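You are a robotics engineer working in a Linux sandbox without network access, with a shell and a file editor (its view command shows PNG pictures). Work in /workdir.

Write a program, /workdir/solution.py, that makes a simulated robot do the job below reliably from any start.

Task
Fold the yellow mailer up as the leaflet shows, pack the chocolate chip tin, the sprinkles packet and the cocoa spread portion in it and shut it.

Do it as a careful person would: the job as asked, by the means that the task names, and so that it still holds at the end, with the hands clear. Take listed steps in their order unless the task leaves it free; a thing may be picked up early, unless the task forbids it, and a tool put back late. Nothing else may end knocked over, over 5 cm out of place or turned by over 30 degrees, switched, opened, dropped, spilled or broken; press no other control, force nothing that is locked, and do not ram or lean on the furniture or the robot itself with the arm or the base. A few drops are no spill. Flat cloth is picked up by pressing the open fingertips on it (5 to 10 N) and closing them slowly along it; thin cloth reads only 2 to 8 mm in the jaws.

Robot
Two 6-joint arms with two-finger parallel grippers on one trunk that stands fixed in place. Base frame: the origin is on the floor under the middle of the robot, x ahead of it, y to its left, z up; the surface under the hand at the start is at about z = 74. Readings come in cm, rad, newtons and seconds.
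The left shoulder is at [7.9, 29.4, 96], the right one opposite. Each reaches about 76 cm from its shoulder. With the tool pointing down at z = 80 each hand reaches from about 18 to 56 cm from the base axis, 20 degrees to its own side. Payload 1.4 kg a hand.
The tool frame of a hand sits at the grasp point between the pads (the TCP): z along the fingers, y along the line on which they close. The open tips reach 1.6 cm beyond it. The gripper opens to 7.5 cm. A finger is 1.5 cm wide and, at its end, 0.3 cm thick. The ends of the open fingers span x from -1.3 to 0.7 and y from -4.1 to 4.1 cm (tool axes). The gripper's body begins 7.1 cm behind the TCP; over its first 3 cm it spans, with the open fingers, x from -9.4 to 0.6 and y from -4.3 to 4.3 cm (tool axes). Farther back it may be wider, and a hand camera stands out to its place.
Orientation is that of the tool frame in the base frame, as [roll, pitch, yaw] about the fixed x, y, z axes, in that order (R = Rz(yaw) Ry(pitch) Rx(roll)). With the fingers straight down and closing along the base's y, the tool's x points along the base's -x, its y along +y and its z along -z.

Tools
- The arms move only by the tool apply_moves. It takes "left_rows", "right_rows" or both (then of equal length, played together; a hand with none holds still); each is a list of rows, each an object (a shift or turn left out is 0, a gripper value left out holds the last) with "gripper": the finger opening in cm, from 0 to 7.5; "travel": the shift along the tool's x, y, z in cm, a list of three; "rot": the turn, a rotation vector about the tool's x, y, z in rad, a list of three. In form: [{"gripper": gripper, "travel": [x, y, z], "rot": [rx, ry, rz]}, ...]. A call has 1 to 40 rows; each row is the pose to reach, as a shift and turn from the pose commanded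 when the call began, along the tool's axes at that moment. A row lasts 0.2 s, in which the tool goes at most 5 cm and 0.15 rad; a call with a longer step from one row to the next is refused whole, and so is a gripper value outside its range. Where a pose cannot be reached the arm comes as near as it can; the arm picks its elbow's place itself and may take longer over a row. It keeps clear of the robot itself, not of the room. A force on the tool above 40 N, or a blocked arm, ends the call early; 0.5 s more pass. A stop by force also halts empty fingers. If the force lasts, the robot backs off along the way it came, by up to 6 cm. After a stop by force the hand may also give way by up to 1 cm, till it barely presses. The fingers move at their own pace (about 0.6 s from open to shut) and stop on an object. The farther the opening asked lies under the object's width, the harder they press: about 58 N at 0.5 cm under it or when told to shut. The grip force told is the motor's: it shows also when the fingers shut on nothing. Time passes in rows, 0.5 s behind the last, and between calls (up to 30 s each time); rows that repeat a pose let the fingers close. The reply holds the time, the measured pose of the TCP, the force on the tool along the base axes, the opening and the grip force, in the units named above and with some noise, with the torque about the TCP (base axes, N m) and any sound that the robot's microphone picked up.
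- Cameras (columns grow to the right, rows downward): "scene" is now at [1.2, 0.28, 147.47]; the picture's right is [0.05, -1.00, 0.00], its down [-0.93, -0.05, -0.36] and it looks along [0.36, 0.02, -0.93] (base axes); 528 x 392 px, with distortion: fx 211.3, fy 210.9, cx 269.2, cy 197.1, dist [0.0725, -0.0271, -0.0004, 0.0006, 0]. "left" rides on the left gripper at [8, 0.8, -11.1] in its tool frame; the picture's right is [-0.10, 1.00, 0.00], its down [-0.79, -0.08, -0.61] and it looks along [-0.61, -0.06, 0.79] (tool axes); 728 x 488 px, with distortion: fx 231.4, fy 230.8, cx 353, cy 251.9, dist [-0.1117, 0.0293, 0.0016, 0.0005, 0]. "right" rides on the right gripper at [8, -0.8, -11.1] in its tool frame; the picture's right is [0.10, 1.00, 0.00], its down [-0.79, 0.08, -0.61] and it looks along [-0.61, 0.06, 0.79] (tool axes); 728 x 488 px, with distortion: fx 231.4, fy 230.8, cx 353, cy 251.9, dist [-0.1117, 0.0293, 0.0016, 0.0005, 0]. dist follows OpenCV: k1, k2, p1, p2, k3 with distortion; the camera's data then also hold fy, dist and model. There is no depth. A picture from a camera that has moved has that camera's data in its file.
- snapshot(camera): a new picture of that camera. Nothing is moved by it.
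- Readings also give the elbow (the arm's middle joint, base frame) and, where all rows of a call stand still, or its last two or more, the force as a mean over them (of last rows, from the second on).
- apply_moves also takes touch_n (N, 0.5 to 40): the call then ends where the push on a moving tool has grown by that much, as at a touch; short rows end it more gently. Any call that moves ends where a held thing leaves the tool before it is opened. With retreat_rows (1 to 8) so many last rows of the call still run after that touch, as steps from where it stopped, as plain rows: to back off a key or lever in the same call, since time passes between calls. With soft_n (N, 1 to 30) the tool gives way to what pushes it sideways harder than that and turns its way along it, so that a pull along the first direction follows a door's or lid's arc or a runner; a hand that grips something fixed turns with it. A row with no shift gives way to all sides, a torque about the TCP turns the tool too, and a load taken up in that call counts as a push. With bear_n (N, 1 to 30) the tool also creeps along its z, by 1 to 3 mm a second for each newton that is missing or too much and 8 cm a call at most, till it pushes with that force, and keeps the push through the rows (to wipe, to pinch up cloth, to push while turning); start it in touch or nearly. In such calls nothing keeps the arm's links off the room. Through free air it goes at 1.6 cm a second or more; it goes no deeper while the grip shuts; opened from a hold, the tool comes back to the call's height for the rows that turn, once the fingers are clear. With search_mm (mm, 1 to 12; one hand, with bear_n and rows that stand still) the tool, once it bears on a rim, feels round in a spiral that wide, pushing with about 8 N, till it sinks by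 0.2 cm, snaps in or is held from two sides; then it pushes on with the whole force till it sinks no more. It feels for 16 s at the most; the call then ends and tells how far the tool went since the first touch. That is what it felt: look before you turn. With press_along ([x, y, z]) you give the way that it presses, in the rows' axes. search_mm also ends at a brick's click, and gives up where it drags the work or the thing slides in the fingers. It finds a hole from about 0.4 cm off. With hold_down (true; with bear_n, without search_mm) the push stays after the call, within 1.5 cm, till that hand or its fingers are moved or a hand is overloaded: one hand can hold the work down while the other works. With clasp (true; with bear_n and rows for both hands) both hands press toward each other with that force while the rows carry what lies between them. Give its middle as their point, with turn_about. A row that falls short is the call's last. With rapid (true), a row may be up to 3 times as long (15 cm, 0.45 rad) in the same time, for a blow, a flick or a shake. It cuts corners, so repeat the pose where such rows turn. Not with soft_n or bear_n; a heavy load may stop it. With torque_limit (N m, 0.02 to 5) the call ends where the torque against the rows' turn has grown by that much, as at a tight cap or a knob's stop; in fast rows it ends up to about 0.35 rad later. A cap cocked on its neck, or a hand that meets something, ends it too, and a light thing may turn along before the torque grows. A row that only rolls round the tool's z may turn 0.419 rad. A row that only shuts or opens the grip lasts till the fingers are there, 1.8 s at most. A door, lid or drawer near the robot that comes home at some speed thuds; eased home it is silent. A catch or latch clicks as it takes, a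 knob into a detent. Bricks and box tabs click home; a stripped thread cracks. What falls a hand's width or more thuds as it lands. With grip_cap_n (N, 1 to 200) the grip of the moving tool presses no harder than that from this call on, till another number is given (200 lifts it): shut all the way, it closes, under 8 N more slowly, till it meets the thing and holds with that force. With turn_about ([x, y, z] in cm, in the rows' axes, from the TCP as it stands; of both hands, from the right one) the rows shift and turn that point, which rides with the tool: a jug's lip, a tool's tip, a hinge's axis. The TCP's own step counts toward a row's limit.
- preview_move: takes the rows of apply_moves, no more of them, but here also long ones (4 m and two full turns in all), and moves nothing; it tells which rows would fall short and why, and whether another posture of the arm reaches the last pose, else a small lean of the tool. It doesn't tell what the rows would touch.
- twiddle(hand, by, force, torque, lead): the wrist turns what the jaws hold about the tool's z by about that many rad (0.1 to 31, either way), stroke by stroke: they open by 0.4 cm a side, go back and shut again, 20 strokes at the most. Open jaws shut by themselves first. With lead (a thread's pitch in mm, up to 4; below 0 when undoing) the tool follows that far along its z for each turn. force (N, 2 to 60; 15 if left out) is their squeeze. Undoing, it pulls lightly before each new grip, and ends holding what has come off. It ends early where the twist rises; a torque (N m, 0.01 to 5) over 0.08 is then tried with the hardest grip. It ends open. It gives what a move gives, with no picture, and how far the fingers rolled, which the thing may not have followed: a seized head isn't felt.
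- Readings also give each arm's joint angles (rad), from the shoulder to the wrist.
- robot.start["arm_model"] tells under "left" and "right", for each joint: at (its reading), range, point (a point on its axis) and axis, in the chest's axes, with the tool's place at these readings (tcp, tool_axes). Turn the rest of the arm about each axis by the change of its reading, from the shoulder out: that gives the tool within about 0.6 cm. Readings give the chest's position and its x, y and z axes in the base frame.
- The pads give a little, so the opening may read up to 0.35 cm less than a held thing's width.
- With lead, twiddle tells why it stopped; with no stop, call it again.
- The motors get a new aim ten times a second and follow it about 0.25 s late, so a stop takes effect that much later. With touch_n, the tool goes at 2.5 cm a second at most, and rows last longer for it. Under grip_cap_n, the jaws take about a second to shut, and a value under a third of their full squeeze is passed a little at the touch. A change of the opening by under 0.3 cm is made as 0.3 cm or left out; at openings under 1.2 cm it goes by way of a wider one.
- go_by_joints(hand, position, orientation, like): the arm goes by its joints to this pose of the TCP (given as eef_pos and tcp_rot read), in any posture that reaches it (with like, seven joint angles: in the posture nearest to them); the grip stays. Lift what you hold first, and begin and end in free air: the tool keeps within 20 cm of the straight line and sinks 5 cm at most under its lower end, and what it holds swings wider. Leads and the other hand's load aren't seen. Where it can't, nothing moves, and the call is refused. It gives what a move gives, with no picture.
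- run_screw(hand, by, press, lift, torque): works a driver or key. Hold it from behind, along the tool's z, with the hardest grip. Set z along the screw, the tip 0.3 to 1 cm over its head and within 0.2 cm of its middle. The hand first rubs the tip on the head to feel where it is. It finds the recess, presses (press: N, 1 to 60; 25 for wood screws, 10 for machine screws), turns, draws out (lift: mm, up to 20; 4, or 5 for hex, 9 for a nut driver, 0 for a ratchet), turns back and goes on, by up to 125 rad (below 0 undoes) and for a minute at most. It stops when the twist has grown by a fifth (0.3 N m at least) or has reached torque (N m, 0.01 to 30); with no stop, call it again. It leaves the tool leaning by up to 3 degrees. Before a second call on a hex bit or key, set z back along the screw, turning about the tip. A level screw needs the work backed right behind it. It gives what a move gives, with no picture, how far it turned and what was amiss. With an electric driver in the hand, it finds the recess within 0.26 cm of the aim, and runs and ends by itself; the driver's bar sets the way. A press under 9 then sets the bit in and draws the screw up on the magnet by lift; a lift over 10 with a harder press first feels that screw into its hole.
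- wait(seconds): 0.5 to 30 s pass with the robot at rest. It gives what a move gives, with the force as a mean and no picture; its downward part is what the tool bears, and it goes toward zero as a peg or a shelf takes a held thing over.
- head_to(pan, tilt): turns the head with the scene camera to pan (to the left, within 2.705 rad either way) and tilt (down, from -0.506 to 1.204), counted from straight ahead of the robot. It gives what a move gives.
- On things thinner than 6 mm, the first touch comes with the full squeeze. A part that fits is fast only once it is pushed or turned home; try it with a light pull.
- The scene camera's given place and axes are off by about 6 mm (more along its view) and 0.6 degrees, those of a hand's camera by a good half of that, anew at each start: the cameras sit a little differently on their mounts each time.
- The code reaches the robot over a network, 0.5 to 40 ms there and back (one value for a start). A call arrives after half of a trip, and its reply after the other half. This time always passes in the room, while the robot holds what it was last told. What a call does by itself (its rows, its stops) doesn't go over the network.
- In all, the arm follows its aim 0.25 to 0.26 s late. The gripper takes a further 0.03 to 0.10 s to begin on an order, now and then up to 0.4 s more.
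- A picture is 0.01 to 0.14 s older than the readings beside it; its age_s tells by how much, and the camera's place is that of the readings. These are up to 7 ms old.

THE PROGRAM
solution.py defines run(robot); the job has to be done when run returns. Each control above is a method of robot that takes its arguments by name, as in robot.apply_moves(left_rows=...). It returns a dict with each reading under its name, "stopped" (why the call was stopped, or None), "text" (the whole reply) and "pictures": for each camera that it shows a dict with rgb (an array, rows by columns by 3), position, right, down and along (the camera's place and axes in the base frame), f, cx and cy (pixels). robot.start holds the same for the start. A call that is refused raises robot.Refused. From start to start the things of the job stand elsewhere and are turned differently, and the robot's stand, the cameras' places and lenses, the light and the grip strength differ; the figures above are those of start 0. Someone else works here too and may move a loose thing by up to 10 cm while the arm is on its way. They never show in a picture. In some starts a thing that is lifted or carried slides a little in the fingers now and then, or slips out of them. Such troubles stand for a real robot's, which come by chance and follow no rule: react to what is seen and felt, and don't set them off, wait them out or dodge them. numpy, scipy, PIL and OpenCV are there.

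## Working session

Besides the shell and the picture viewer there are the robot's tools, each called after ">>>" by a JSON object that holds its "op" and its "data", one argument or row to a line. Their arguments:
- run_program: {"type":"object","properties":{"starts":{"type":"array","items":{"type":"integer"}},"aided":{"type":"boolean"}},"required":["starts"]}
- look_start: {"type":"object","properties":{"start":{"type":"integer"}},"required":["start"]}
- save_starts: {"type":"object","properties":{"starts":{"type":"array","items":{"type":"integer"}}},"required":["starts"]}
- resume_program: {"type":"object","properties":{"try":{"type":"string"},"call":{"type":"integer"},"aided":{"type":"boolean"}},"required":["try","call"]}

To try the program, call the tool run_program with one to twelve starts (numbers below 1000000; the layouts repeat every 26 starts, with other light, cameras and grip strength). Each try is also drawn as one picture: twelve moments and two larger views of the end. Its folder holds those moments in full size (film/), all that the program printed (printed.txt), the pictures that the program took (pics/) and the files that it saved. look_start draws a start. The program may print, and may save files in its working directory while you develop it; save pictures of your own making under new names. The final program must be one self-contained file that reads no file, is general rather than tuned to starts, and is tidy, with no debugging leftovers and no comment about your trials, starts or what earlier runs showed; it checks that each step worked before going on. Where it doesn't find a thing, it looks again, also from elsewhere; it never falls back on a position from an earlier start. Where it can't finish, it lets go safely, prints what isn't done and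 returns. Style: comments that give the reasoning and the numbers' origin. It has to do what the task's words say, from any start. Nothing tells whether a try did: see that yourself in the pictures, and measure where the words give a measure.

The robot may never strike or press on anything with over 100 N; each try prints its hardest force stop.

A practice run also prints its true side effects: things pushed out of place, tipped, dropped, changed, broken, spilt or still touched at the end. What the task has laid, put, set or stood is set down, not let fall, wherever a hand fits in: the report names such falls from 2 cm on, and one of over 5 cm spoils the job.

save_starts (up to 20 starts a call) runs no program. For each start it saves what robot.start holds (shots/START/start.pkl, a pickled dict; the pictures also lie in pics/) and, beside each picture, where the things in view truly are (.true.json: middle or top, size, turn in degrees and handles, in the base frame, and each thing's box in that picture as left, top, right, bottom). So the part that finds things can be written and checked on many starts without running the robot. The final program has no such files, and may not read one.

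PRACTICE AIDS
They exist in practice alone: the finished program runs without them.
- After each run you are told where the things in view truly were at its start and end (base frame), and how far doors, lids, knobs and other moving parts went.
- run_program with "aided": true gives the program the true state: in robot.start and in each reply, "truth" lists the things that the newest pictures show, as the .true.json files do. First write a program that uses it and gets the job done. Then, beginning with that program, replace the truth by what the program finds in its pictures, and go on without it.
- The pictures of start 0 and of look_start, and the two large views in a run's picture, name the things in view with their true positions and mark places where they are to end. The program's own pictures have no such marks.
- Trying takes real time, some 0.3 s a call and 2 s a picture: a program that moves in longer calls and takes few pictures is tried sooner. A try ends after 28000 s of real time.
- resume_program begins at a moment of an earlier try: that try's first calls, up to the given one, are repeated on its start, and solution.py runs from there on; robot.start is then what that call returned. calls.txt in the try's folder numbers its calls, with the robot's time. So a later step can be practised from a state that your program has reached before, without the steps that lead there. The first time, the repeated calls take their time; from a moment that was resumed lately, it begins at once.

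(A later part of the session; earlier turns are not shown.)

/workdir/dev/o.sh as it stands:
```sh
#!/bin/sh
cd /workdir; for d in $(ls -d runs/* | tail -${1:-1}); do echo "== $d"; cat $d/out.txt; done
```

```bash
cd /workdir; sh dev/o.sh 1
```

```text
== runs/078_start50
426 [ 8.4  5.7 24.4] [ 0.3 -0.2] [0. 0.] 4.98 2 0 [41.6, 0.8] -94.0 
428 [ 3.6  5.6 19.5] [ 0.1 -0.2] [0. 0.] 4.98 2 0 [41.6, 0.8] -94.0 
430 [ 3.5  5.6 19.5] [ 0.1 -0.2] [0. 0.] 0.11 -1 2 [41.6, 0.8] -94.0 
432 [ 3.7 10.4 15.8] [0.1 0.1] [0. 0.] 0.1 4 103 [42.7, 0.9] -94.0 26
434 [ 3.5  8.8 15.1] [-0.2 -0.4] [-0.8 -2.1] 2.53 9 97 [42.7, 0.9] -94.0 26
436 [ 3.6  8.8 15.2] [-0.1 -0. ] [-0.4 -1.7] 2.53 9 97 [42.7, 0.9] -94.0 26
438 [ 3.5  8.7 15.1] [-0.1  0.3] [-0.  -1.7] 2.53 9 98 [42.7, 0.9] -94.0 26
440 [ 3.5  8.7 15. ] [-0.1  0.5] [ 0.2 -2. ] 2.53 10 100 [42.7, 0.9] -94.0 26
443 [ 3.5  3.2 18.4] [ 0. -0.] [0. 0.] 4.02 3 57 [41.7, 0.9] -94.0 
445 [ 8.5 -0.9 21.4] [0.  0.2] [0. 0.] 4.02 3 57 [41.7, 0.9] -94.0 
447 [43.2 -7.6 21.7] [-0.1 -0.2] [0. 0.] 7.5 3 57 [41.7, 0.9] -94.0 
(41.7,0.9)-94 e0.1/-0 w+=92/97 w-=98/100 flap=57/51?
455 [20.  -0.  14.8] [-0.  -0.2] [0. 0.] 7.5 3 51 [41.7, 0.9] -94.0 
459 [ 0.8  4.5 21.9] [ 0.1 -0.5] [0. 0.] 3.81 3 51 [41.7, 0.9] -94.0 
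461 [ 0.7  4.5 20.1] [ 0.  -0.3] [0. 0.] 3.81 3 51 [41.7, 0.9] -94.0 
463 [ 0.6  4.5 19.8] [ 0.2 -0.1] [-0.   0.3] 4.3 3 54 [41.7, 0.9] -94.0 
465 [ 0.8  4.1 18.7] [-0.  -0.2] [-0.2 -0.4] 4.7 7 59 [41.7, 0.9] -94.0 
467 [ 0.7  4.  17.9] [ 0.2 -0.1] [-0.  -0.8] 4.99 11 62 [41.7, 0.9] -94.0 
469 [ 0.6  3.6 17.2] [0.1 0. ] [-0. -1.] 4.99 13 68 [41.7, 0.9] -94.0 
471 [ 0.5  3.4 16.6] [0.  0.4] [ 0.  -1.2] 4.99 17 68 [41.7, 0.9] -94.0 
473 [ 0.8  3.1 15.1] [-0.  -0.3] [ 0.1 -1.8] 4.7 10 57 [38.5, 1.3] -99.0 
475 [ 1.1  2.9 14. ] [ 0.2 -0.7] [ 0.  -1.7] 4.7 12 57 [38.5, 1.3] -99.0 
477 [ 1.   2.3 13.7] [ 0.  -0.7] [-0.7 -1.3] 4.1 14 57 [38.5, 1.3] -99.0 
479 [ 0.5  1.2 13.9] [-0.5 -0.3] [-0.7 -0.6] 4.1 11 57 [37.2, 2.0] -105.0 
481 [ 0.5  1.2 14. ] [0.1 0.2] [-0.2 -0.3] 4.1 12 57 [37.2, 2.0] -105.0 
483 [ 0.5  0.7 13.6] [0.1 0.1] [-0.3 -0.4] 4.1 16 57 [37.2, 2.0] -105.0 
485 [ 0.4  0.3 13.5] [0.3 0.3] [-0.4 -0.3] 4.1 19 57 [37.2, 2.0] -105.0 
487 [ 0.5 -0.1 13.2] [0.3 0.4] [-0.7 -0.5] 4.1 23 57 [37.2, 2.0] -105.0 
489 [ 0.4 -0.6 12.7] [0.2 0.4] [-0.9 -0.7] 4.1 29 57 [37.2, 2.0] -105.0 
491 [ 0.5 -1.2 12.1] [0.  0.3] [-1.1 -1. ] 4.1 36 57 [37.2, 2.0] -105.0 
493 [ 0.5 -1.8 11.6] [-0.1  0.2] [-1.2 -1.2] 4.1 43 57 [37.2, 2.0] -105.0 
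495 [ 0.6 -2.3 11. ] [-0.3  0.2] [-1.1 -1.2] 4.1 50 57 [37.2, 2.0] -105.0 
497 [ 0.7 -2.6 10.3] [-0.3 -0. ] [-0.8 -1.4] 4.1 58 57 [37.2, 2.0] -105.0 
499 [ 0.7 -2.8  9.8] [-0.2  0.1] [-0.5 -1.4] 4.1 64 57 [37.2, 2.0] -105.0 
501 [ 0.9 -3.1  8.6] [-0.2 -0.5] [-0.3 -1.6] 4.1 77 57 [37.2, 2.0] -105.0 
503 [ 0.9 -3.4  8. ] [-0.3 -0.6] [-0.1 -1.1] 4.1 84 57 [37.2, 2.0] -105.0 
505 [ 0.8 -3.2  7.9] [ 0. -0.] [ 0.2 -0.5] 4.1 86 56 [37.2, 2.0] -105.0 
507 [ 0.9 -2.9  8. ] [0.7 0.3] [ 0.6 -1.4] 4.69 85 55 [37.1, 2.0] -106.0 
509 [ 0.6 -4.1  7.8] [0.3 0.4] [-0.1 -1.6] 5.98 87 54 [36.7, 2.1] -107.0 
511 [ 0.4 -4.4  7.4] [0.2 0.3] [-0.4 -2. ] 5.98 87 53 [36.7, 2.1] -107.0 
513 [ 0.1 -4.4  7.3] [0.4 0.9] [-0.6 -2.3] 5.97 88 51 [36.7, 2.1] -107.0 
515 [-0.3 -4.3  7.3] [0.5 1.4] [-1.  -3.1] 5.95 88 49 [36.7, 2.1] -107.0 
517 [-0.2 -4.1  7.3] [0.7 1.5] [ 1.4 -7.9] 5.97 88 45 [36.7, 2.1] -107.0 
520 [ 0.7 -4.8 18. ] [-0.   0.1] [0. 0.] 5.98 56 45 [36.7, 2.1] -107.0 
522 [20.2 -0.1 14.7] [-0.1 -0.3] [0. 0.] 7.49 56 45 [36.7, 2.1] -107.0 
(36.7,2.1)-107 e3.8/12 lid=56/87 w+=92/96 w-=98/100 flap=45/14
```

```bash
cd /workdir && wc -l src/*.py && cat src/e_job.py
```

```text
  246 src/a_geometry.py
  385 src/b_vision.py
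   69 src/b_vision_items.py
  268 src/c_motion.py
  809 src/e_job.py
 1777 total


# ---------------------------------------------------------------- the job
SIDE_CREASES, EARS = ('outer', 'rim', 'inner'), ('front ear', 'back ear')
BALANCE = vec(0, 5, 0)      # about the flat blank's centre of mass
SURFACE = CARD / 2
ROLL_AT = -2.4              # where along a side wall the fingers work, clear of the lid
# At some angles of a fold: where the fingertips touch (u, v), the camera's heading, the fingers' tilt
# and heading, and how far the tip stands off the card when the finger touches it. A back ear is first
# pushed near its foot: a higher push tips its wall forward, and its corner digs into the side.
SWEEPS = {'front ear': {0: (13, -8.8, 180, 40, 45, 0.4), 60: (13, -8.8, 180, 40, 75, 0.4),
                        150: (13, -8.8, 180, 32, 80, 0.5)},
          'back ear': {-25: (13.4, 7.1, 180, 50, 72, 1.4), 15: (13.4, 7.2, 180, 50, 85, 0.5),
                       50: (13.4, 7.4, 170, 50, 90, 0.5), 85: (13, 8.8, 112, 50, 72, 0.45),
                       150: (13, 8.8, 108, 50, 60, 0.3)},
          'wing': {0: (12.6, 16, 125, 45, 85, 0.7), 60: (12.6, 16, 112, 50, 75, 0.3),
                   150: (12.6, 16, 108, 50, 60, 0.3)}}
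GENTLE, FIRM = 9, 200       # limits of the grip: for the light items, and none
GRASP, GRASP_HEIGHT = vec(-0.2, 0, 0.8), 1.5    # this point of the pads so high: tips 0.4 over the table
PACK_TILT = 30              # at this lean the hand passes between the lid and the front wall
HOVER, CARRY = 5.0, 3.5     # heights for a last look at an item, and for carrying it over the others
PARK = 41                   # this far to the side, an item is clear of the blank and the hands


def grasp(place, tilt, toward):
    return Aim(place + GRASP_HEIGHT * EZ, tool_axes(toward + 180, tilt, toward), GRASP)


def pad(side, opening, up=0.0):
    """A point on one finger's pad, this far up from its tip, in tool axes."""
    return vec(0.1, side * opening / 2, 1.6 - up)


def astride_wall(mailer, u, axes):
    """Poses over the front wall as it stands by itself, and down it, a finger on each side."""
    top = mailer.on('front', vec(u, -11, 0))
    return [Aim(point, axes) for point in (top + 3 * EZ, top + EZ, mailer.on('front', vec(u, -9.3, 0)))]


class Job:
    def __init__(self, robot):
        self.robot, self.tracker = robot, Tracker(robot.start)
        self.arms = Arms(robot, self.tracker)
        self.edge = None                # x of the table's near edge
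        self.free = []                  # the creases that have been worked on and are not locked
        self.locked = []                # the sides that are locked
        self.views = []                 # the newest pictures of the whole table
        self.wall_held_at = {}
        self.carrier = None             # the hand that holds an item

    # ------------------------------------------------------------ looking and recovering
    @property
    def mailer(self):
        return self.tracker.mailer()

    def angle(self, name):
        return self.mailer.angles[name]

    def work_on(self, *names):
        self.free = [name for name in HINGES if name in (*self.free, *names)]

    def glance(self, *cameras):
        """Look at a mailer that has not been touched since the last look."""
        if self.tracker.fit([self.arms.view(camera) for camera in cameras]) < 0.45:
            raise Failed('the mailer is not where it was')

    def look(self, *cameras):
        self.tracker.loosen(0.4, 1.5, self.free)
        self.glance(*cameras)

    def stand_by(self, *hands):
        self.arms.swing({hand: stand_by_aim(hand) for hand in hands}, grip=dict.fromkeys(hands, OPEN))

    def locate(self):
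        """Find the mailer anywhere on the table. With its ears in, it looks much alike from both
        sides, and is taken to have turned by 40 degrees at most."""
        self.stand_by(*HANDS)
        self.views = [self.arms.view(camera) for camera in ('scene', *HANDS)]
        scene, mailer = self.views[0], self.mailer
        swing = 40 if self.angle(('front ear', 1)) > 45 else 180
        lids = [self.angle('lid')] + ([0, 30, 90] if self.angle('flap') > 30 else [])
        found = max((search_mailer(scene, mailer.bent({'lid': lid}), mailer.yaw + np.arange(-swing, swing + 1, 4))[0]
                     for lid in lids), key=scene.agreement)
        found, match = search_mailer(scene, found, found.yaw + np.arange(-4, 5, 2))
        if match < 0:
            raise Failed('the mailer is not in view')
        if scene.agreement(found) > scene.agreement(mailer) + 25:
            self.tracker.expect_pose(found.centre, found.yaw, 1.5, 3)
            if len(lids) > 1:
                self.tracker.expect_angle('lid', found.angles['lid'], 15)
        self.tracker.loosen(0.6, 2, self.free)
        return self.views

    def take_stock(self):
        self.tracker.survey(self.locate(), self.free)

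    def calibrate(self):
        """Pictures of the flat blank from two postures of each hand tell the arms' errors."""
        self.tracker.expect_pose(Tracker.MIDDLE, 0, 1.5, 3)
        self.tracker.fit(self.locate()[:1])
        for hand, side in SIDE.items():
            views = [view for view in self.views if view.camera == hand]
            for aim in (Aim(vec(40, 12 * side, 88), tool_axes(180)),
                        Aim(vec(44, 8 * side, 81), tool_axes(90 * side, 35, -45 * side))):
                self.arms.swing({hand: aim})
                views.append(self.arms.view(hand))
                self.tracker.fit(views[-1:])
            self.tracker.find_fingertips(views, self.arms.opening(hand))
            self.stand_by(hand)
        self.tracker.fit(self.locate())
        self.edge = find_table_edge(self.views[0])

    def back_off(self):
        """Set down what is carried, let go, draw each hand back along its fingers, and stand by."""
        for hand in HANDS:
            here = self.arms.actual(hand)
            with suppress(Failed, self.robot.Refused):
                if self.carrier == hand and self.arms.opening(hand) > 3:
                    self.set_down(hand, here.shifted((TABLE + 0.8 - here.tip[2]) * EZ), CARRY)
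                self.arms.set_grip(hand, min(OPEN, self.arms.opening(hand) + 3), grip_cap_n=FIRM)
                self.arms.move({hand: here.shifted(4 * EZ - 2 * here.axes[:, 2])})
        self.carrier = None
        for hand in HANDS:
            with suppress(Failed, self.robot.Refused):
                self.stand_by(hand)
                self.arms.resync(hand)

    def achieve(self, act, done, tries=4):
        """Act and look, until it is seen to be done."""
        trouble = 'it did not work'
        for _ in range(tries):
            if done():
                return
            try:
                act()
            except (Failed, self.robot.Refused) as error:
                trouble = error
                self.back_off()
            self.take_stock()
        if not done():
            raise Failed(trouble)

    # ------------------------------------------------------------ handling the items
    def item_place(self, item):
        """Middle and yaw from the newest pictures. Where these do not show it, each hand in turn
        goes out over the table, which also uncovers what it hid."""
        def views():
            yield from self.views
            for hand, side in SIDE.items():
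                self.arms.swing({hand: Aim(vec(48, 28 * side, 100), tool_axes(180, 15))})
                yield self.arms.view(hand)
                self.arms.swing({hand: Aim(vec(24, 22 * side, 100), tool_axes(180))})
                yield self.arms.view('scene')
                self.stand_by(hand)

        for view in views():
            found = find_item(view, item)
            if found and found[0][0] > self.edge - 2:
                return found
        raise Failed(f'the {item.name} is not in view')

    def ease(self, hand, aim):
        """How much room the joints have for a grasp and over it; 0 if the hand would hit something."""
        over = aim.shifted(3.5 * EZ)
        q, _ = self.tracker.joints_for(hand, over.p, over.axes)
        room = self.arms.room(hand, [aim, aim.shifted(HOVER * EZ)])
        return min(room, 0.4) if room > 0.06 and self.arms.clearance(hand, q, OPEN, self.mailer) > 1 else 0

    def best_grasp(self, item, place, yaw, to_pack):
        """Hand, tilt, heading and width of the easiest grasp, or None. Only one kind of grasp
        fits into the box: across the item's width, leaning away from the lid."""
        ways = [(90, item.width), (270, item.width)]
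        if item.round:
            ways = [(a, item.width) for a in range(0, 360, 20)]
        elif not to_pack:
            ways += [(0, item.length), (180, item.length)]
        hand, options = 'left' if place[1] > 0 else 'right', []
        for tilt in [PACK_TILT] if to_pack else [PACK_TILT, 15, 0, 45]:
            for way, width in ways:
                ease = self.ease(hand, grasp(place, tilt, yaw + way))
                if ease:
                    options.append((ease - 0.004 * abs(tilt - PACK_TILT) - 0.15 * width
                                    - 0.0003 * abs(wrap(yaw + way)), hand, tilt, yaw + way, width))
        return max(options)[1:] if options else None

    def pick_up(self, item, to_pack):
        """Hover until the hand's camera shows the item under the fingers, then take it gently."""
        place, yaw = self.item_place(item)
        for _ in range(4):
            choice = self.best_grasp(item, place, yaw, to_pack)
            if not choice:
                raise Failed(f'the {item.name} is out of reach')
            hand, tilt, toward, width = choice
            self.arms.swing({hand: grasp(place + HOVER * EZ, tilt, toward)}, grip={hand: OPEN})
            # Glare may blind the hand's camera; the grip's width below then has to tell.
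            seen, seen_yaw = find_item(self.arms.view(hand), item) or (place, yaw)
            off, twist = np.linalg.norm(seen - place), wrap(2 * (seen_yaw - yaw)) / 2
            place, yaw, toward = seen, seen_yaw, toward + twist
            if off < 1.5 and abs(twist) < 12:
                break
        self.arms.move({hand: [grasp(place + z * EZ, tilt, toward) for z in (3, 0)]}, step=1)
        self.arms.settle(hand, 0.25)
        self.arms.set_grip(hand, SHUT, grip_cap_n=GENTLE)
        self.arms.set_grip(hand, SHUT)
        if abs(self.arms.opening(hand) - width) > 0.6:
            raise Failed(f'the fingers missed the {item.name}')
        self.carrier = hand
        self.arms.move({hand: self.arms.aim[hand].shifted(CARRY * EZ)}, rest=0)
        return hand, tilt, yaw - toward

    def set_down(self, hand, aim, height):
        """Lower the held item until it bears, open the fingers by a little, and rise again."""
        self.arms.move({hand: aim.shifted(0.8 * EZ)}, step=1)
        self.arms.settle(hand, 0.2)
        self.arms.move({hand: aim.pushing(-1.5 * EZ)}, step=0.4)
        self.arms.set_grip(hand, min(OPEN, self.arms.opening(hand) + 0.9))
        self.carrier = None
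        self.arms.move({hand: aim.shifted(height * EZ)}, rest=0, grip_cap_n=FIRM)

    def is_parked(self, item):
        """Out of the way of the swinging blank and the hands, and where it can be taken to pack."""
        place, yaw = self.item_place(item)
        return (abs(place[1]) > PARK - 2.5 and self.mailer.distance(place[None])[0] > 3.5
                and self.best_grasp(item, place, yaw, True))

    def free_spots(self, item):
        """Bare wood on the item's side of the table, the roomiest first."""
        place, _ = self.item_place(item)
        xs, ys = np.arange(20, 70), np.sign(place[1]) * np.arange(25, 56)
        colour, _ = self.views[0].from_above(against_wood(self.views[0]), xs, ys)
        grid = np.stack(np.meshgrid(xs, ys, [TABLE], indexing='ij'), -1)[:, :, 0]
        bare = (abs(colour) < (0.08, 0.12, 0.6)).all(2) | (np.linalg.norm(grid - place, axis=2) < 5.5)
        room = cv2.distanceTransform(np.uint8(bare & (grid[..., 0] > self.edge)), cv2.DIST_L2, 5)
        score = np.minimum(room, 8) - 0.05 * abs(grid[..., 0] - 46) - 1.2 * abs(abs(grid[..., 1]) - PARK)
        score[(abs(grid[..., 0] - 47) > 13) | (abs(grid[..., 1]) < PARK - 1)] = -np.inf
        return grid.reshape(-1, 3)[np.argsort(-score.ravel())[:40]]

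    def park(self, item):
        spots = self.free_spots(item)
        hand, tilt, yaw = self.pick_up(item, False)
        aims = (grasp(spot, tilt, toward) for spot in spots for toward in vec(15, 45, -15, 75) * SIDE[hand]
                if self.ease(hand, grasp(spot, tilt, toward)) and self.best_grasp(item, spot, yaw + toward, True))
        aim = next(aims, self.arms.aim[hand].shifted(-CARRY * EZ))
        self.arms.swing({hand: aim.shifted(CARRY * EZ)})
        self.set_down(hand, aim, HOVER)

    def is_packed(self, item):
        """Seen on the box's floor, clear of where the wings come down."""
        mailer = self.mailer
        return any((abs((outline - mailer.centre) @ mailer.axes)[:, :2] < (8.8, 6.5)).all()
                   for outline in patches(self.views[0], item))

    def pack(self, item):
        """The items lie in a row. At the ends the fingers point a little outward, so that their
        thick upper part clears the side wall."""
        if not self.best_grasp(item, *self.item_place(item), True):
            self.park(item)
            self.take_stock()
        hand, _, _ = self.pick_up(item, True)

        def slot():
            ahead = self.mailer.yaw + 90
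            return Aim(self.mailer.at(5.3 * item.slot, 0.2, GRASP_HEIGHT + 0.2 * abs(item.slot)),
                       turn(heading(ahead), -8 * item.slot) @ tool_axes(ahead + 180, PACK_TILT, ahead), GRASP)

        beside = grasp(self.mailer.at(-19 * SIDE[hand], -2), PACK_TILT, self.mailer.yaw + 90)
        self.arms.swing({hand: beside.shifted(CARRY * EZ)})
        self.look(hand, 'scene')
        self.arms.move({hand: [beside.shifted(7.5 * EZ), slot().shifted(7.5 * EZ)]}, step=2)
        self.set_down(hand, slot(), 8)

    # ------------------------------------------------------------ sliding the blank
    def plan_slide(self, mailer, centre, yaw):
        """Two fingertip tracks that slide the blank as far toward a pose as the arms allow."""
        spots = np.array([(u, v, 0) for u in range(-20, 21, 2) for v in range(-10, 27, 2)], float)
        spots = spots[np.any([(spots @ panel.normals.T <= panel.offsets - 1.2).all(1)
                              for panel in PANELS.values()], 0)] + SURFACE * EZ
        swing, begin = wrap(yaw - mailer.yaw), mailer.at(*BALANCE)
        shift = mailer.moved(centre, yaw).at(*BALANCE) - begin
        axes = {hand: tool_axes(180, 35, -45 * SIDE[hand]) for hand in HANDS}
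        for share in (1, 0.7, 0.5, 0.35, 0.25, 0.15):
            if abs(swing) * share > 70:
                continue
            tracks = np.stack([begin + t * shift + (spots - BALANCE) @ turn(EZ, mailer.yaw + t * swing).T
< truncated lines 292-532 >
...l(OTHER[hand])
        for ear in self.loose_ears(hand):
            self.fold_ear(hand, ear)
        # Only from close by do the ears show against the card behind them.
        self.arms.swing({hand: self.sweep(hand, self.mailer, 'back ear', 85, 6).shifted(EZ)})
        views = [self.arms.view(hand)]
        for ear in EARS:
            self.tracker.choose(views, (ear, -SIDE[hand]), (88, 15, -20))
        self.stand_by(hand)
        self.leave_wall(OTHER[hand])

    def fold_wing(self, hand, most=165):
        """A wing takes 2.5 N, under which the lid leans over and the box yields in the other hand."""
        self.hold_wall(OTHER[hand], 2, 46)
        name, mailer = ('wing', -SIDE[hand]), self.mailer
        now = mailer.angles[name]
        self.work_on(name)

        def at(angle, out=0.0, off=0.0, load=0.0):
            give = np.interp(angle, [0, 20, 60, 100, 150], [0, 12, 10, 0, -4]) * load
            return self.sweep(hand, mailer.bent({'lid': mailer.angles['lid'] + give}), 'wing', angle,
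                              out, off, 2.5 * load)

        self.arms.swing({hand: at(now, 5, 1.5)}, grip={hand: SHUT})
        self.arms.follow(hand, [at(now, 0, 1.5)] + [at(a, load=min(1, (a - now) / 25))
                                                    for a in np.linspace(now, most, 14)])
        self.robot.wait(seconds=3)
        self.arms.move({hand: [at(a, load=(a - 85) / 80) for a in (140, 115, 90)] + [at(70), at(70, 0, 5)]}, rest=0)
        self.tracker.expect_angle(name, 90, 10)
        self.tracker.expect_angle('lid', 0, 4)
        self.stand_by(hand)
        self.leave_wall(OTHER[hand])
        self.inspect(OTHER[hand])

    def inspect(self, hand):
        """Look at the box from over its front, where both wings show against the table."""
        mailer = self.mailer
        ahead = mailer.yaw + 90
        self.arms.swing({hand: Aim(mailer.at(0, -7, 17), tool_axes(ahead + 180, 15, ahead))}, grip={hand: OPEN})
        self.look(hand)

    def draw_back_wall(self, hand):
        """Folding its ears leaves the back wall leaning out. Under 84 degrees they stand too high
        for a side to roll over them, so the wall is drawn upright by one of them."""
        s, mailer = -SIDE[hand], self.mailer
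        ahead, now = mailer.yaw + 90, mailer.angles['back']

        def at(angle, press=0.0):
            return Aim(mailer.bent({'back': angle}).on(('back ear', s), vec(s * 12, 8.8, 0)),
                       tool_axes(ahead + 180, angle - 47, ahead), force=-press * EZ)

        self.arms.swing({hand: at(now).shifted(5 * EZ)}, grip={hand: 4.0})
        self.arms.move({hand: at(now)}, rest=1)
        self.arms.set_grip(hand, SHUT)
        self.arms.move({hand: [at(a, 3) for a in np.linspace(now, 93, 4)] + [at(88)]}, step=0.5)
        self.arms.set_grip(hand, 3.0)
        self.arms.move({hand: at(88).shifted(6 * EZ - 2 * heading(ahead))}, rest=0)
        self.tracker.expect_angle('back', 86, 6)
        self.look(hand)

    def side_axes(self, hand, tilt):
        """The fingers close across a side wall, lean away from the lid, and point inward by `tilt`."""
        ahead = self.mailer.yaw + 90
        return tool_axes(ahead + 180, tilt, ahead - 90 * SIDE[hand]) @ turn(EY, -25)

    def raise_side(self, hand):
        """The other hand lifts the front wall, so that the fingertips get under the flat side."""
        s, mailer, holder = -SIDE[hand], self.mailer, OTHER[hand]
        axes, hold = self.side_axes(hand, 50), self.arms.aim[holder]

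        def at(u, z):
            return Aim(mailer.at(s * u, ROLL_AT, z), axes)

        self.arms.swing({hand: at(24, 3)}, grip={hand: SHUT})
        self.arms.move({holder: hold.shifted(4 * EZ + 0.5 * heading(mailer.yaw + 90))}, step=1)
        self.arms.move({hand: [at(23, 0.7), at(20.3, 0.7), at(20.3, 2)]}, step=1, rest=0)
        self.arms.move({holder: hold, hand: at(20, 2.2)}, step=1, rest=0)

    def roll_side(self, hand):
        """The upper finger stands the side up and pushes its inner wall over, while the lower one
        comes to lie against the outer wall; then both close on the fold."""
        s, mailer = -SIDE[hand], self.mailer
        axes = self.side_axes(hand, 50)
        upper = np.sign(axes[2, 1])

        def bent(outer, roll):
            return mailer.bent({('outer', s): outer, ('rim', s): 0.4 * roll, ('inner', s): 0.6 * roll})

        path = []
        for outer, roll in [(a, 0) for a in range(20, 91, 10)] + [(90, a) for a in range(15, 76, 15)]:
            opening = np.interp(outer, [50, 90], [0, 6.2])
            gap = np.interp(outer + roll, [0, 40, 60, 105], [1.5, 0.5, 0.3, 0.15])
            path.append((Aim(bent(outer, roll).on(('inner', s), vec(s * 20.2, ROLL_AT, -gap)), axes,
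                             pad(upper, opening)), opening))
        if mailer.angles['rim', s] + mailer.angles['inner', s] > 30:
            # A side that has been rolled before is bent already, and is met from beside.
            path = [(path[-1][0].shifted(out * s * mailer.axes[:, 0]), 6.2) for out in (10, 0)]
            self.arms.swing({hand: path[0][0]}, grip={hand: 6.2})
        for roll in (90, 105, 120, 135, 150, 160):
            shape, up = bent(90, roll), np.interp(roll, [120, 160], [0, 1])
            inner = shape.on(('inner', s), vec(s * (20.2 - up), ROLL_AT, -SURFACE))
            outer = shape.on(('outer', s), vec(s * (11.5 + up), ROLL_AT, -SURFACE))
            opening = np.linalg.norm(inner - outer)
            tilt = np.degrees(np.arcsin((inner - outer)[2] / opening))
            path.append((Aim((inner + outer) / 2, self.side_axes(hand, tilt)), opening))
        aims, openings = zip(*path)
        self.arms.move({hand: list(aims)}, step=1, grip={hand: openings})
        for name in SIDE_CREASES:
            self.tracker.expect_angle((name, s), 50, 12)        # where they spring back to

    def seat_tabs(self, hand):
        """The tabs are a push fit. Rolling the pinched double wall outward about its top shears
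        the inner wall down by a millimetre or two. True if both tabs were heard to click."""
        s, mailer, depth = -SIDE[hand], self.mailer, 3.3

        def at(roll, force):
            axes = self.side_axes(hand, -roll)
            inward = -np.sign(axes[:, 1] @ mailer.axes[:, 0] * s)
            half = (0.6 * cosd(roll) + depth * sind(roll)) / 2
            return Aim(mailer.at(s * 9.65, ROLL_AT, 6.05) + axes @ turn(EY, 25) @ vec(0, inward * half, depth),
                       axes, force=-force * EZ)

        wanted = self.arms.clicks + 2
        for _ in range(3):
            self.arms.move({hand: at(7, 0)}, rest=0)
            self.arms.set_grip(hand, SHUT)
            for roll in (16, 22):
                if self.arms.clicks < wanted:
                    self.arms.move({hand: at(roll, 12)}, step=0.3, rest=3)
            self.arms.move({hand: self.arms.actual(hand).pushing(-2 * EZ)}, rest=0)
            self.arms.set_grip(hand, 3.0)
            if self.arms.clicks >= wanted:
                break
        return self.arms.clicks >= wanted

    def lock_side(self, hand):
        s, holder = -SIDE[hand], OTHER[hand]
        self.work_on(*((name, s) for name in SIDE_CREASES))
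        if not self.locked:
            self.draw_back_wall(holder)
        self.hold_wall(holder)
        if self.angle(('rim', s)) + self.angle(('inner', s)) < 30:
            self.raise_side(hand)
        self.look(holder)
        if self.angle('back') < 82:
            raise Failed('the back wall leans out')
        self.roll_side(hand)
        if self.seat_tabs(hand):
            self.locked.append(hand)
            held = [(name, s) for name in SIDE_CREASES + EARS] + ['front', 'back']
            self.free = [name for name in self.free if name not in held]
            for name in held:
                self.tracker.expect_angle(name, 90, 1)
        else:
            self.arms.set_grip(hand, OPEN)
        self.let_go(hand, 7)
        self.stand_by(hand)
        self.leave_wall(holder)

    def is_locked(self, hand):
        return hand in self.locked

    def crease_flap(self):
        """A push would fold the lid, not the flap, so the flap is pinched and turned about its
        crease. The hand cannot point upward, so the other one tips the box back meanwhile. Past a
        right angle a push runs down the lid, and the upper finger goes on alone."""
        self.hold_wall('left', 5, 46)
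        mailer, hold = self.mailer, self.arms.aim['left']
        pivot, now = mailer.at(0, HALF_DEPTH), mailer.angles['flap']

        def tipped(angle):
            tip = turn(mailer.axes[:, 0], -np.interp(angle, [56, 106], [0, 26]))
            return (Mailer(pivot + tip @ (mailer.centre - pivot), tip @ mailer.axes, {**mailer.angles, 'flap': angle}),
                    Aim(pivot + tip @ (hold.tip - pivot), tip @ hold.axes))

        def pinch(angle, back=0.0):
            box, _ = tipped(angle)
            along, out, face = box.frames['flap'][1].T
            z = -(along + out) / np.sqrt(2)
            return Aim(box.on('flap', vec(3.5, 25.3, 0)) - back * z, np.array([np.cross(face, z), face, z]).T)

        def push(angle):
            box = tipped(106)[0].bent({'flap': angle})
            return Aim(box.on('flap', vec(3.5, 26.6, -SURFACE)), pinch(106).axes, pad(-1, 2.5),
                       2.2 * box.frames['flap'][1][:, 2])

        self.work_on('flap')
        self.arms.swing({'right': pinch(now, 7)}, grip={'right': 5.0})
        self.arms.move({'right': pinch(now)})
        self.arms.set_grip('right', SHUT)
        angles = np.linspace(now, 106, 12)
        self.arms.move({'left': [tipped(a)[1] for a in angles], 'right': [pinch(a) for a in angles]}, step=1)
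        self.arms.follow('right', [push(a) for a in (94, 100, 106, 110)], 2.5)
        self.robot.wait(seconds=6)
        self.arms.move({'left': [tipped(85)[1], hold], 'right': [pinch(85), pinch(56)]}, grip={'right': 4.0})
        self.arms.move({'right': pinch(56, 7)}, rest=0)
        self.tracker.expect_angle('flap', 64, 8)
        self.tracker.expect_angle('lid', 2, 5)
        self.stand_by('right')
        self.leave_wall('left')

    def look_from_beside(self):
        """From low beside the box, the lid and the flap stand out against the room."""
        mailer = self.mailer
        self.arms.swing({'right': Aim(mailer.at(20, 0, 15), tool_axes(mailer.yaw, 45, mailer.yaw + 180))},
                        grip={'right': OPEN})
        self.tracker.loosen(0.6, 2, self.free)
        self.tracker.survey([self.arms.view('right'), self.arms.view('scene')], self.free)

    def shut_lid(self, flap=112):
        """The flap's end clears the front wall only if it is bent by over 104 degrees as the lid
        passes 61, and a push on it would shove the box. So the fingers straddle the ridge between
        lid and flap, squeeze them together, and swing both over. The flap is bent no further than
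        it must be, because its spring against the front wall is what keeps the lid shut."""
        self.look_from_beside()
        mailer, u, reach = self.mailer, 1.0, 3.5
        along = mailer.axes[:, 0]

        def axes_at(tilt):
            return turn(along, tilt) @ mailer.axes @ turn(EX, 180) @ turn(EY, -48)

        def straddle(lid, angle, tilt, spare, push, lean=0.0):
            opening = reach * sind(angle) / cosd(tilt - lid) + spare
            near = mailer.bent({'lid': lid, 'flap': angle}).on('flap', vec(u, 22.57 + reach, -SURFACE))
            return Aim(near, axes_at(tilt), vec(0.6, opening / 2, 1.6), turn(along, lean) @ EZ * -push), opening

        def press(lid, tilt, opening, push=2.5):
            far = mailer.bent({'lid': lid}).on('lid', vec(u, 22.57 - reach, -0.2))
            return Aim(far, axes_at(tilt), vec(0.6, -opening / 2, 1.6), turn(along, 10) @ EZ * -push), opening

        def squeeze(give, angle, tilt, spare, push, lean):
            more = max(lid - give, 0)       # a lid that has been shut before stays half way
            return straddle(give + more, angle, tilt + more, spare, push, lean + 0.5 * more)

        lid, now = mailer.angles['lid'], mailer.angles['flap']
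        above, opening = straddle(lid, now - 12, lid + 10, 1.5, 0)
        self.arms.swing({'right': above.shifted(2 * mailer.frames['lid'][1][:, 1])}, grip={'right': opening})
        self.arms.follow('right', *zip(
            (above, opening), straddle(lid, now, lid + 10, 1.5, 0),
            *(squeeze(*step) for step in ((3, 65, 5, 1.5, 0.8, 0), (5, 75, 0, 1.5, 1.4, 8), (6, 85, -5, 1.3, 1.8, 12),
                                          (7, 95, -10, 1.2, 2, 15), (9, 103, -15, 1, 2.2, 15),
                                          (12, flap - 3, -18, 0.8, 2.4, 12)) if step[1] > now),
            *(straddle(a, flap, a - 32, 0.3, np.interp(a, [25, 50], [2.6, 1.6])) for a in range(14, 71, 4) if a > lid),
            press(72, 30, 4.7), press(75, 22, 6), *(press(a, 15, 6) for a in (80, 85, 90))))
        self.arms.move({'right': press(90, 15, 6, 8)[0]})
        self.robot.wait(seconds=12)
        self.let_go('right', 12)
        self.tracker.expect_angle('lid', 88, 3)
        self.tracker.expect_angle('flap', 90, 3)
        self.look_from_beside()

    def plan(self):
        """The leaflet's steps in order, as (words, action, check)."""
        def both(words, act, done, *args):
            return words, partial(act, *args), partial(done, *args)

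        def beyond(name, angle):
            return lambda: self.angle(name) > angle

        return [
            ('find the blank and the table', self.calibrate, lambda: self.edge),
            *(both(f'put the {item.name} aside', self.park, self.is_parked, item) for item in ITEMS),
            ('fold the front wall up', self.fold_front, beyond('front', 74)),
            ('fold the back wall up', self.fold_back, beyond('back', 70)),
            ('turn the front to the robot', self.face_front, self.faces_front),
            *(both(f'fold the {hand} ears in', self.fold_ears, lambda hand: not self.loose_ears(hand), hand)
              for hand in HANDS[::-1]),
            *(both(f'roll and lock the {hand} side', self.lock_side, self.is_locked, hand) for hand in HANDS),
            *(both(f'pack the {item.name}', self.pack, self.is_packed, item) for item in ITEMS),
            *((f'fold the {hand} wing in', partial(self.fold_wing, hand), beyond(('wing', -SIDE[hand]), 86))
              for hand in HANDS),
            ('crease the flap', self.crease_flap, beyond('flap', 42)),
            ('shut the lid', self.shut_lid, beyond('lid', 84))]


def run(robot):
    job = Job(robot)
    steps = job.plan()
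    for index, (_, act, done) in enumerate(steps):
        try:
            job.achieve(act, done)
        except (Failed, robot.Refused) as trouble:
            job.back_off()
            print(f'Stopped: {trouble}. Not done:', '; '.join(step[0] for step in steps[index:]))
            return
```

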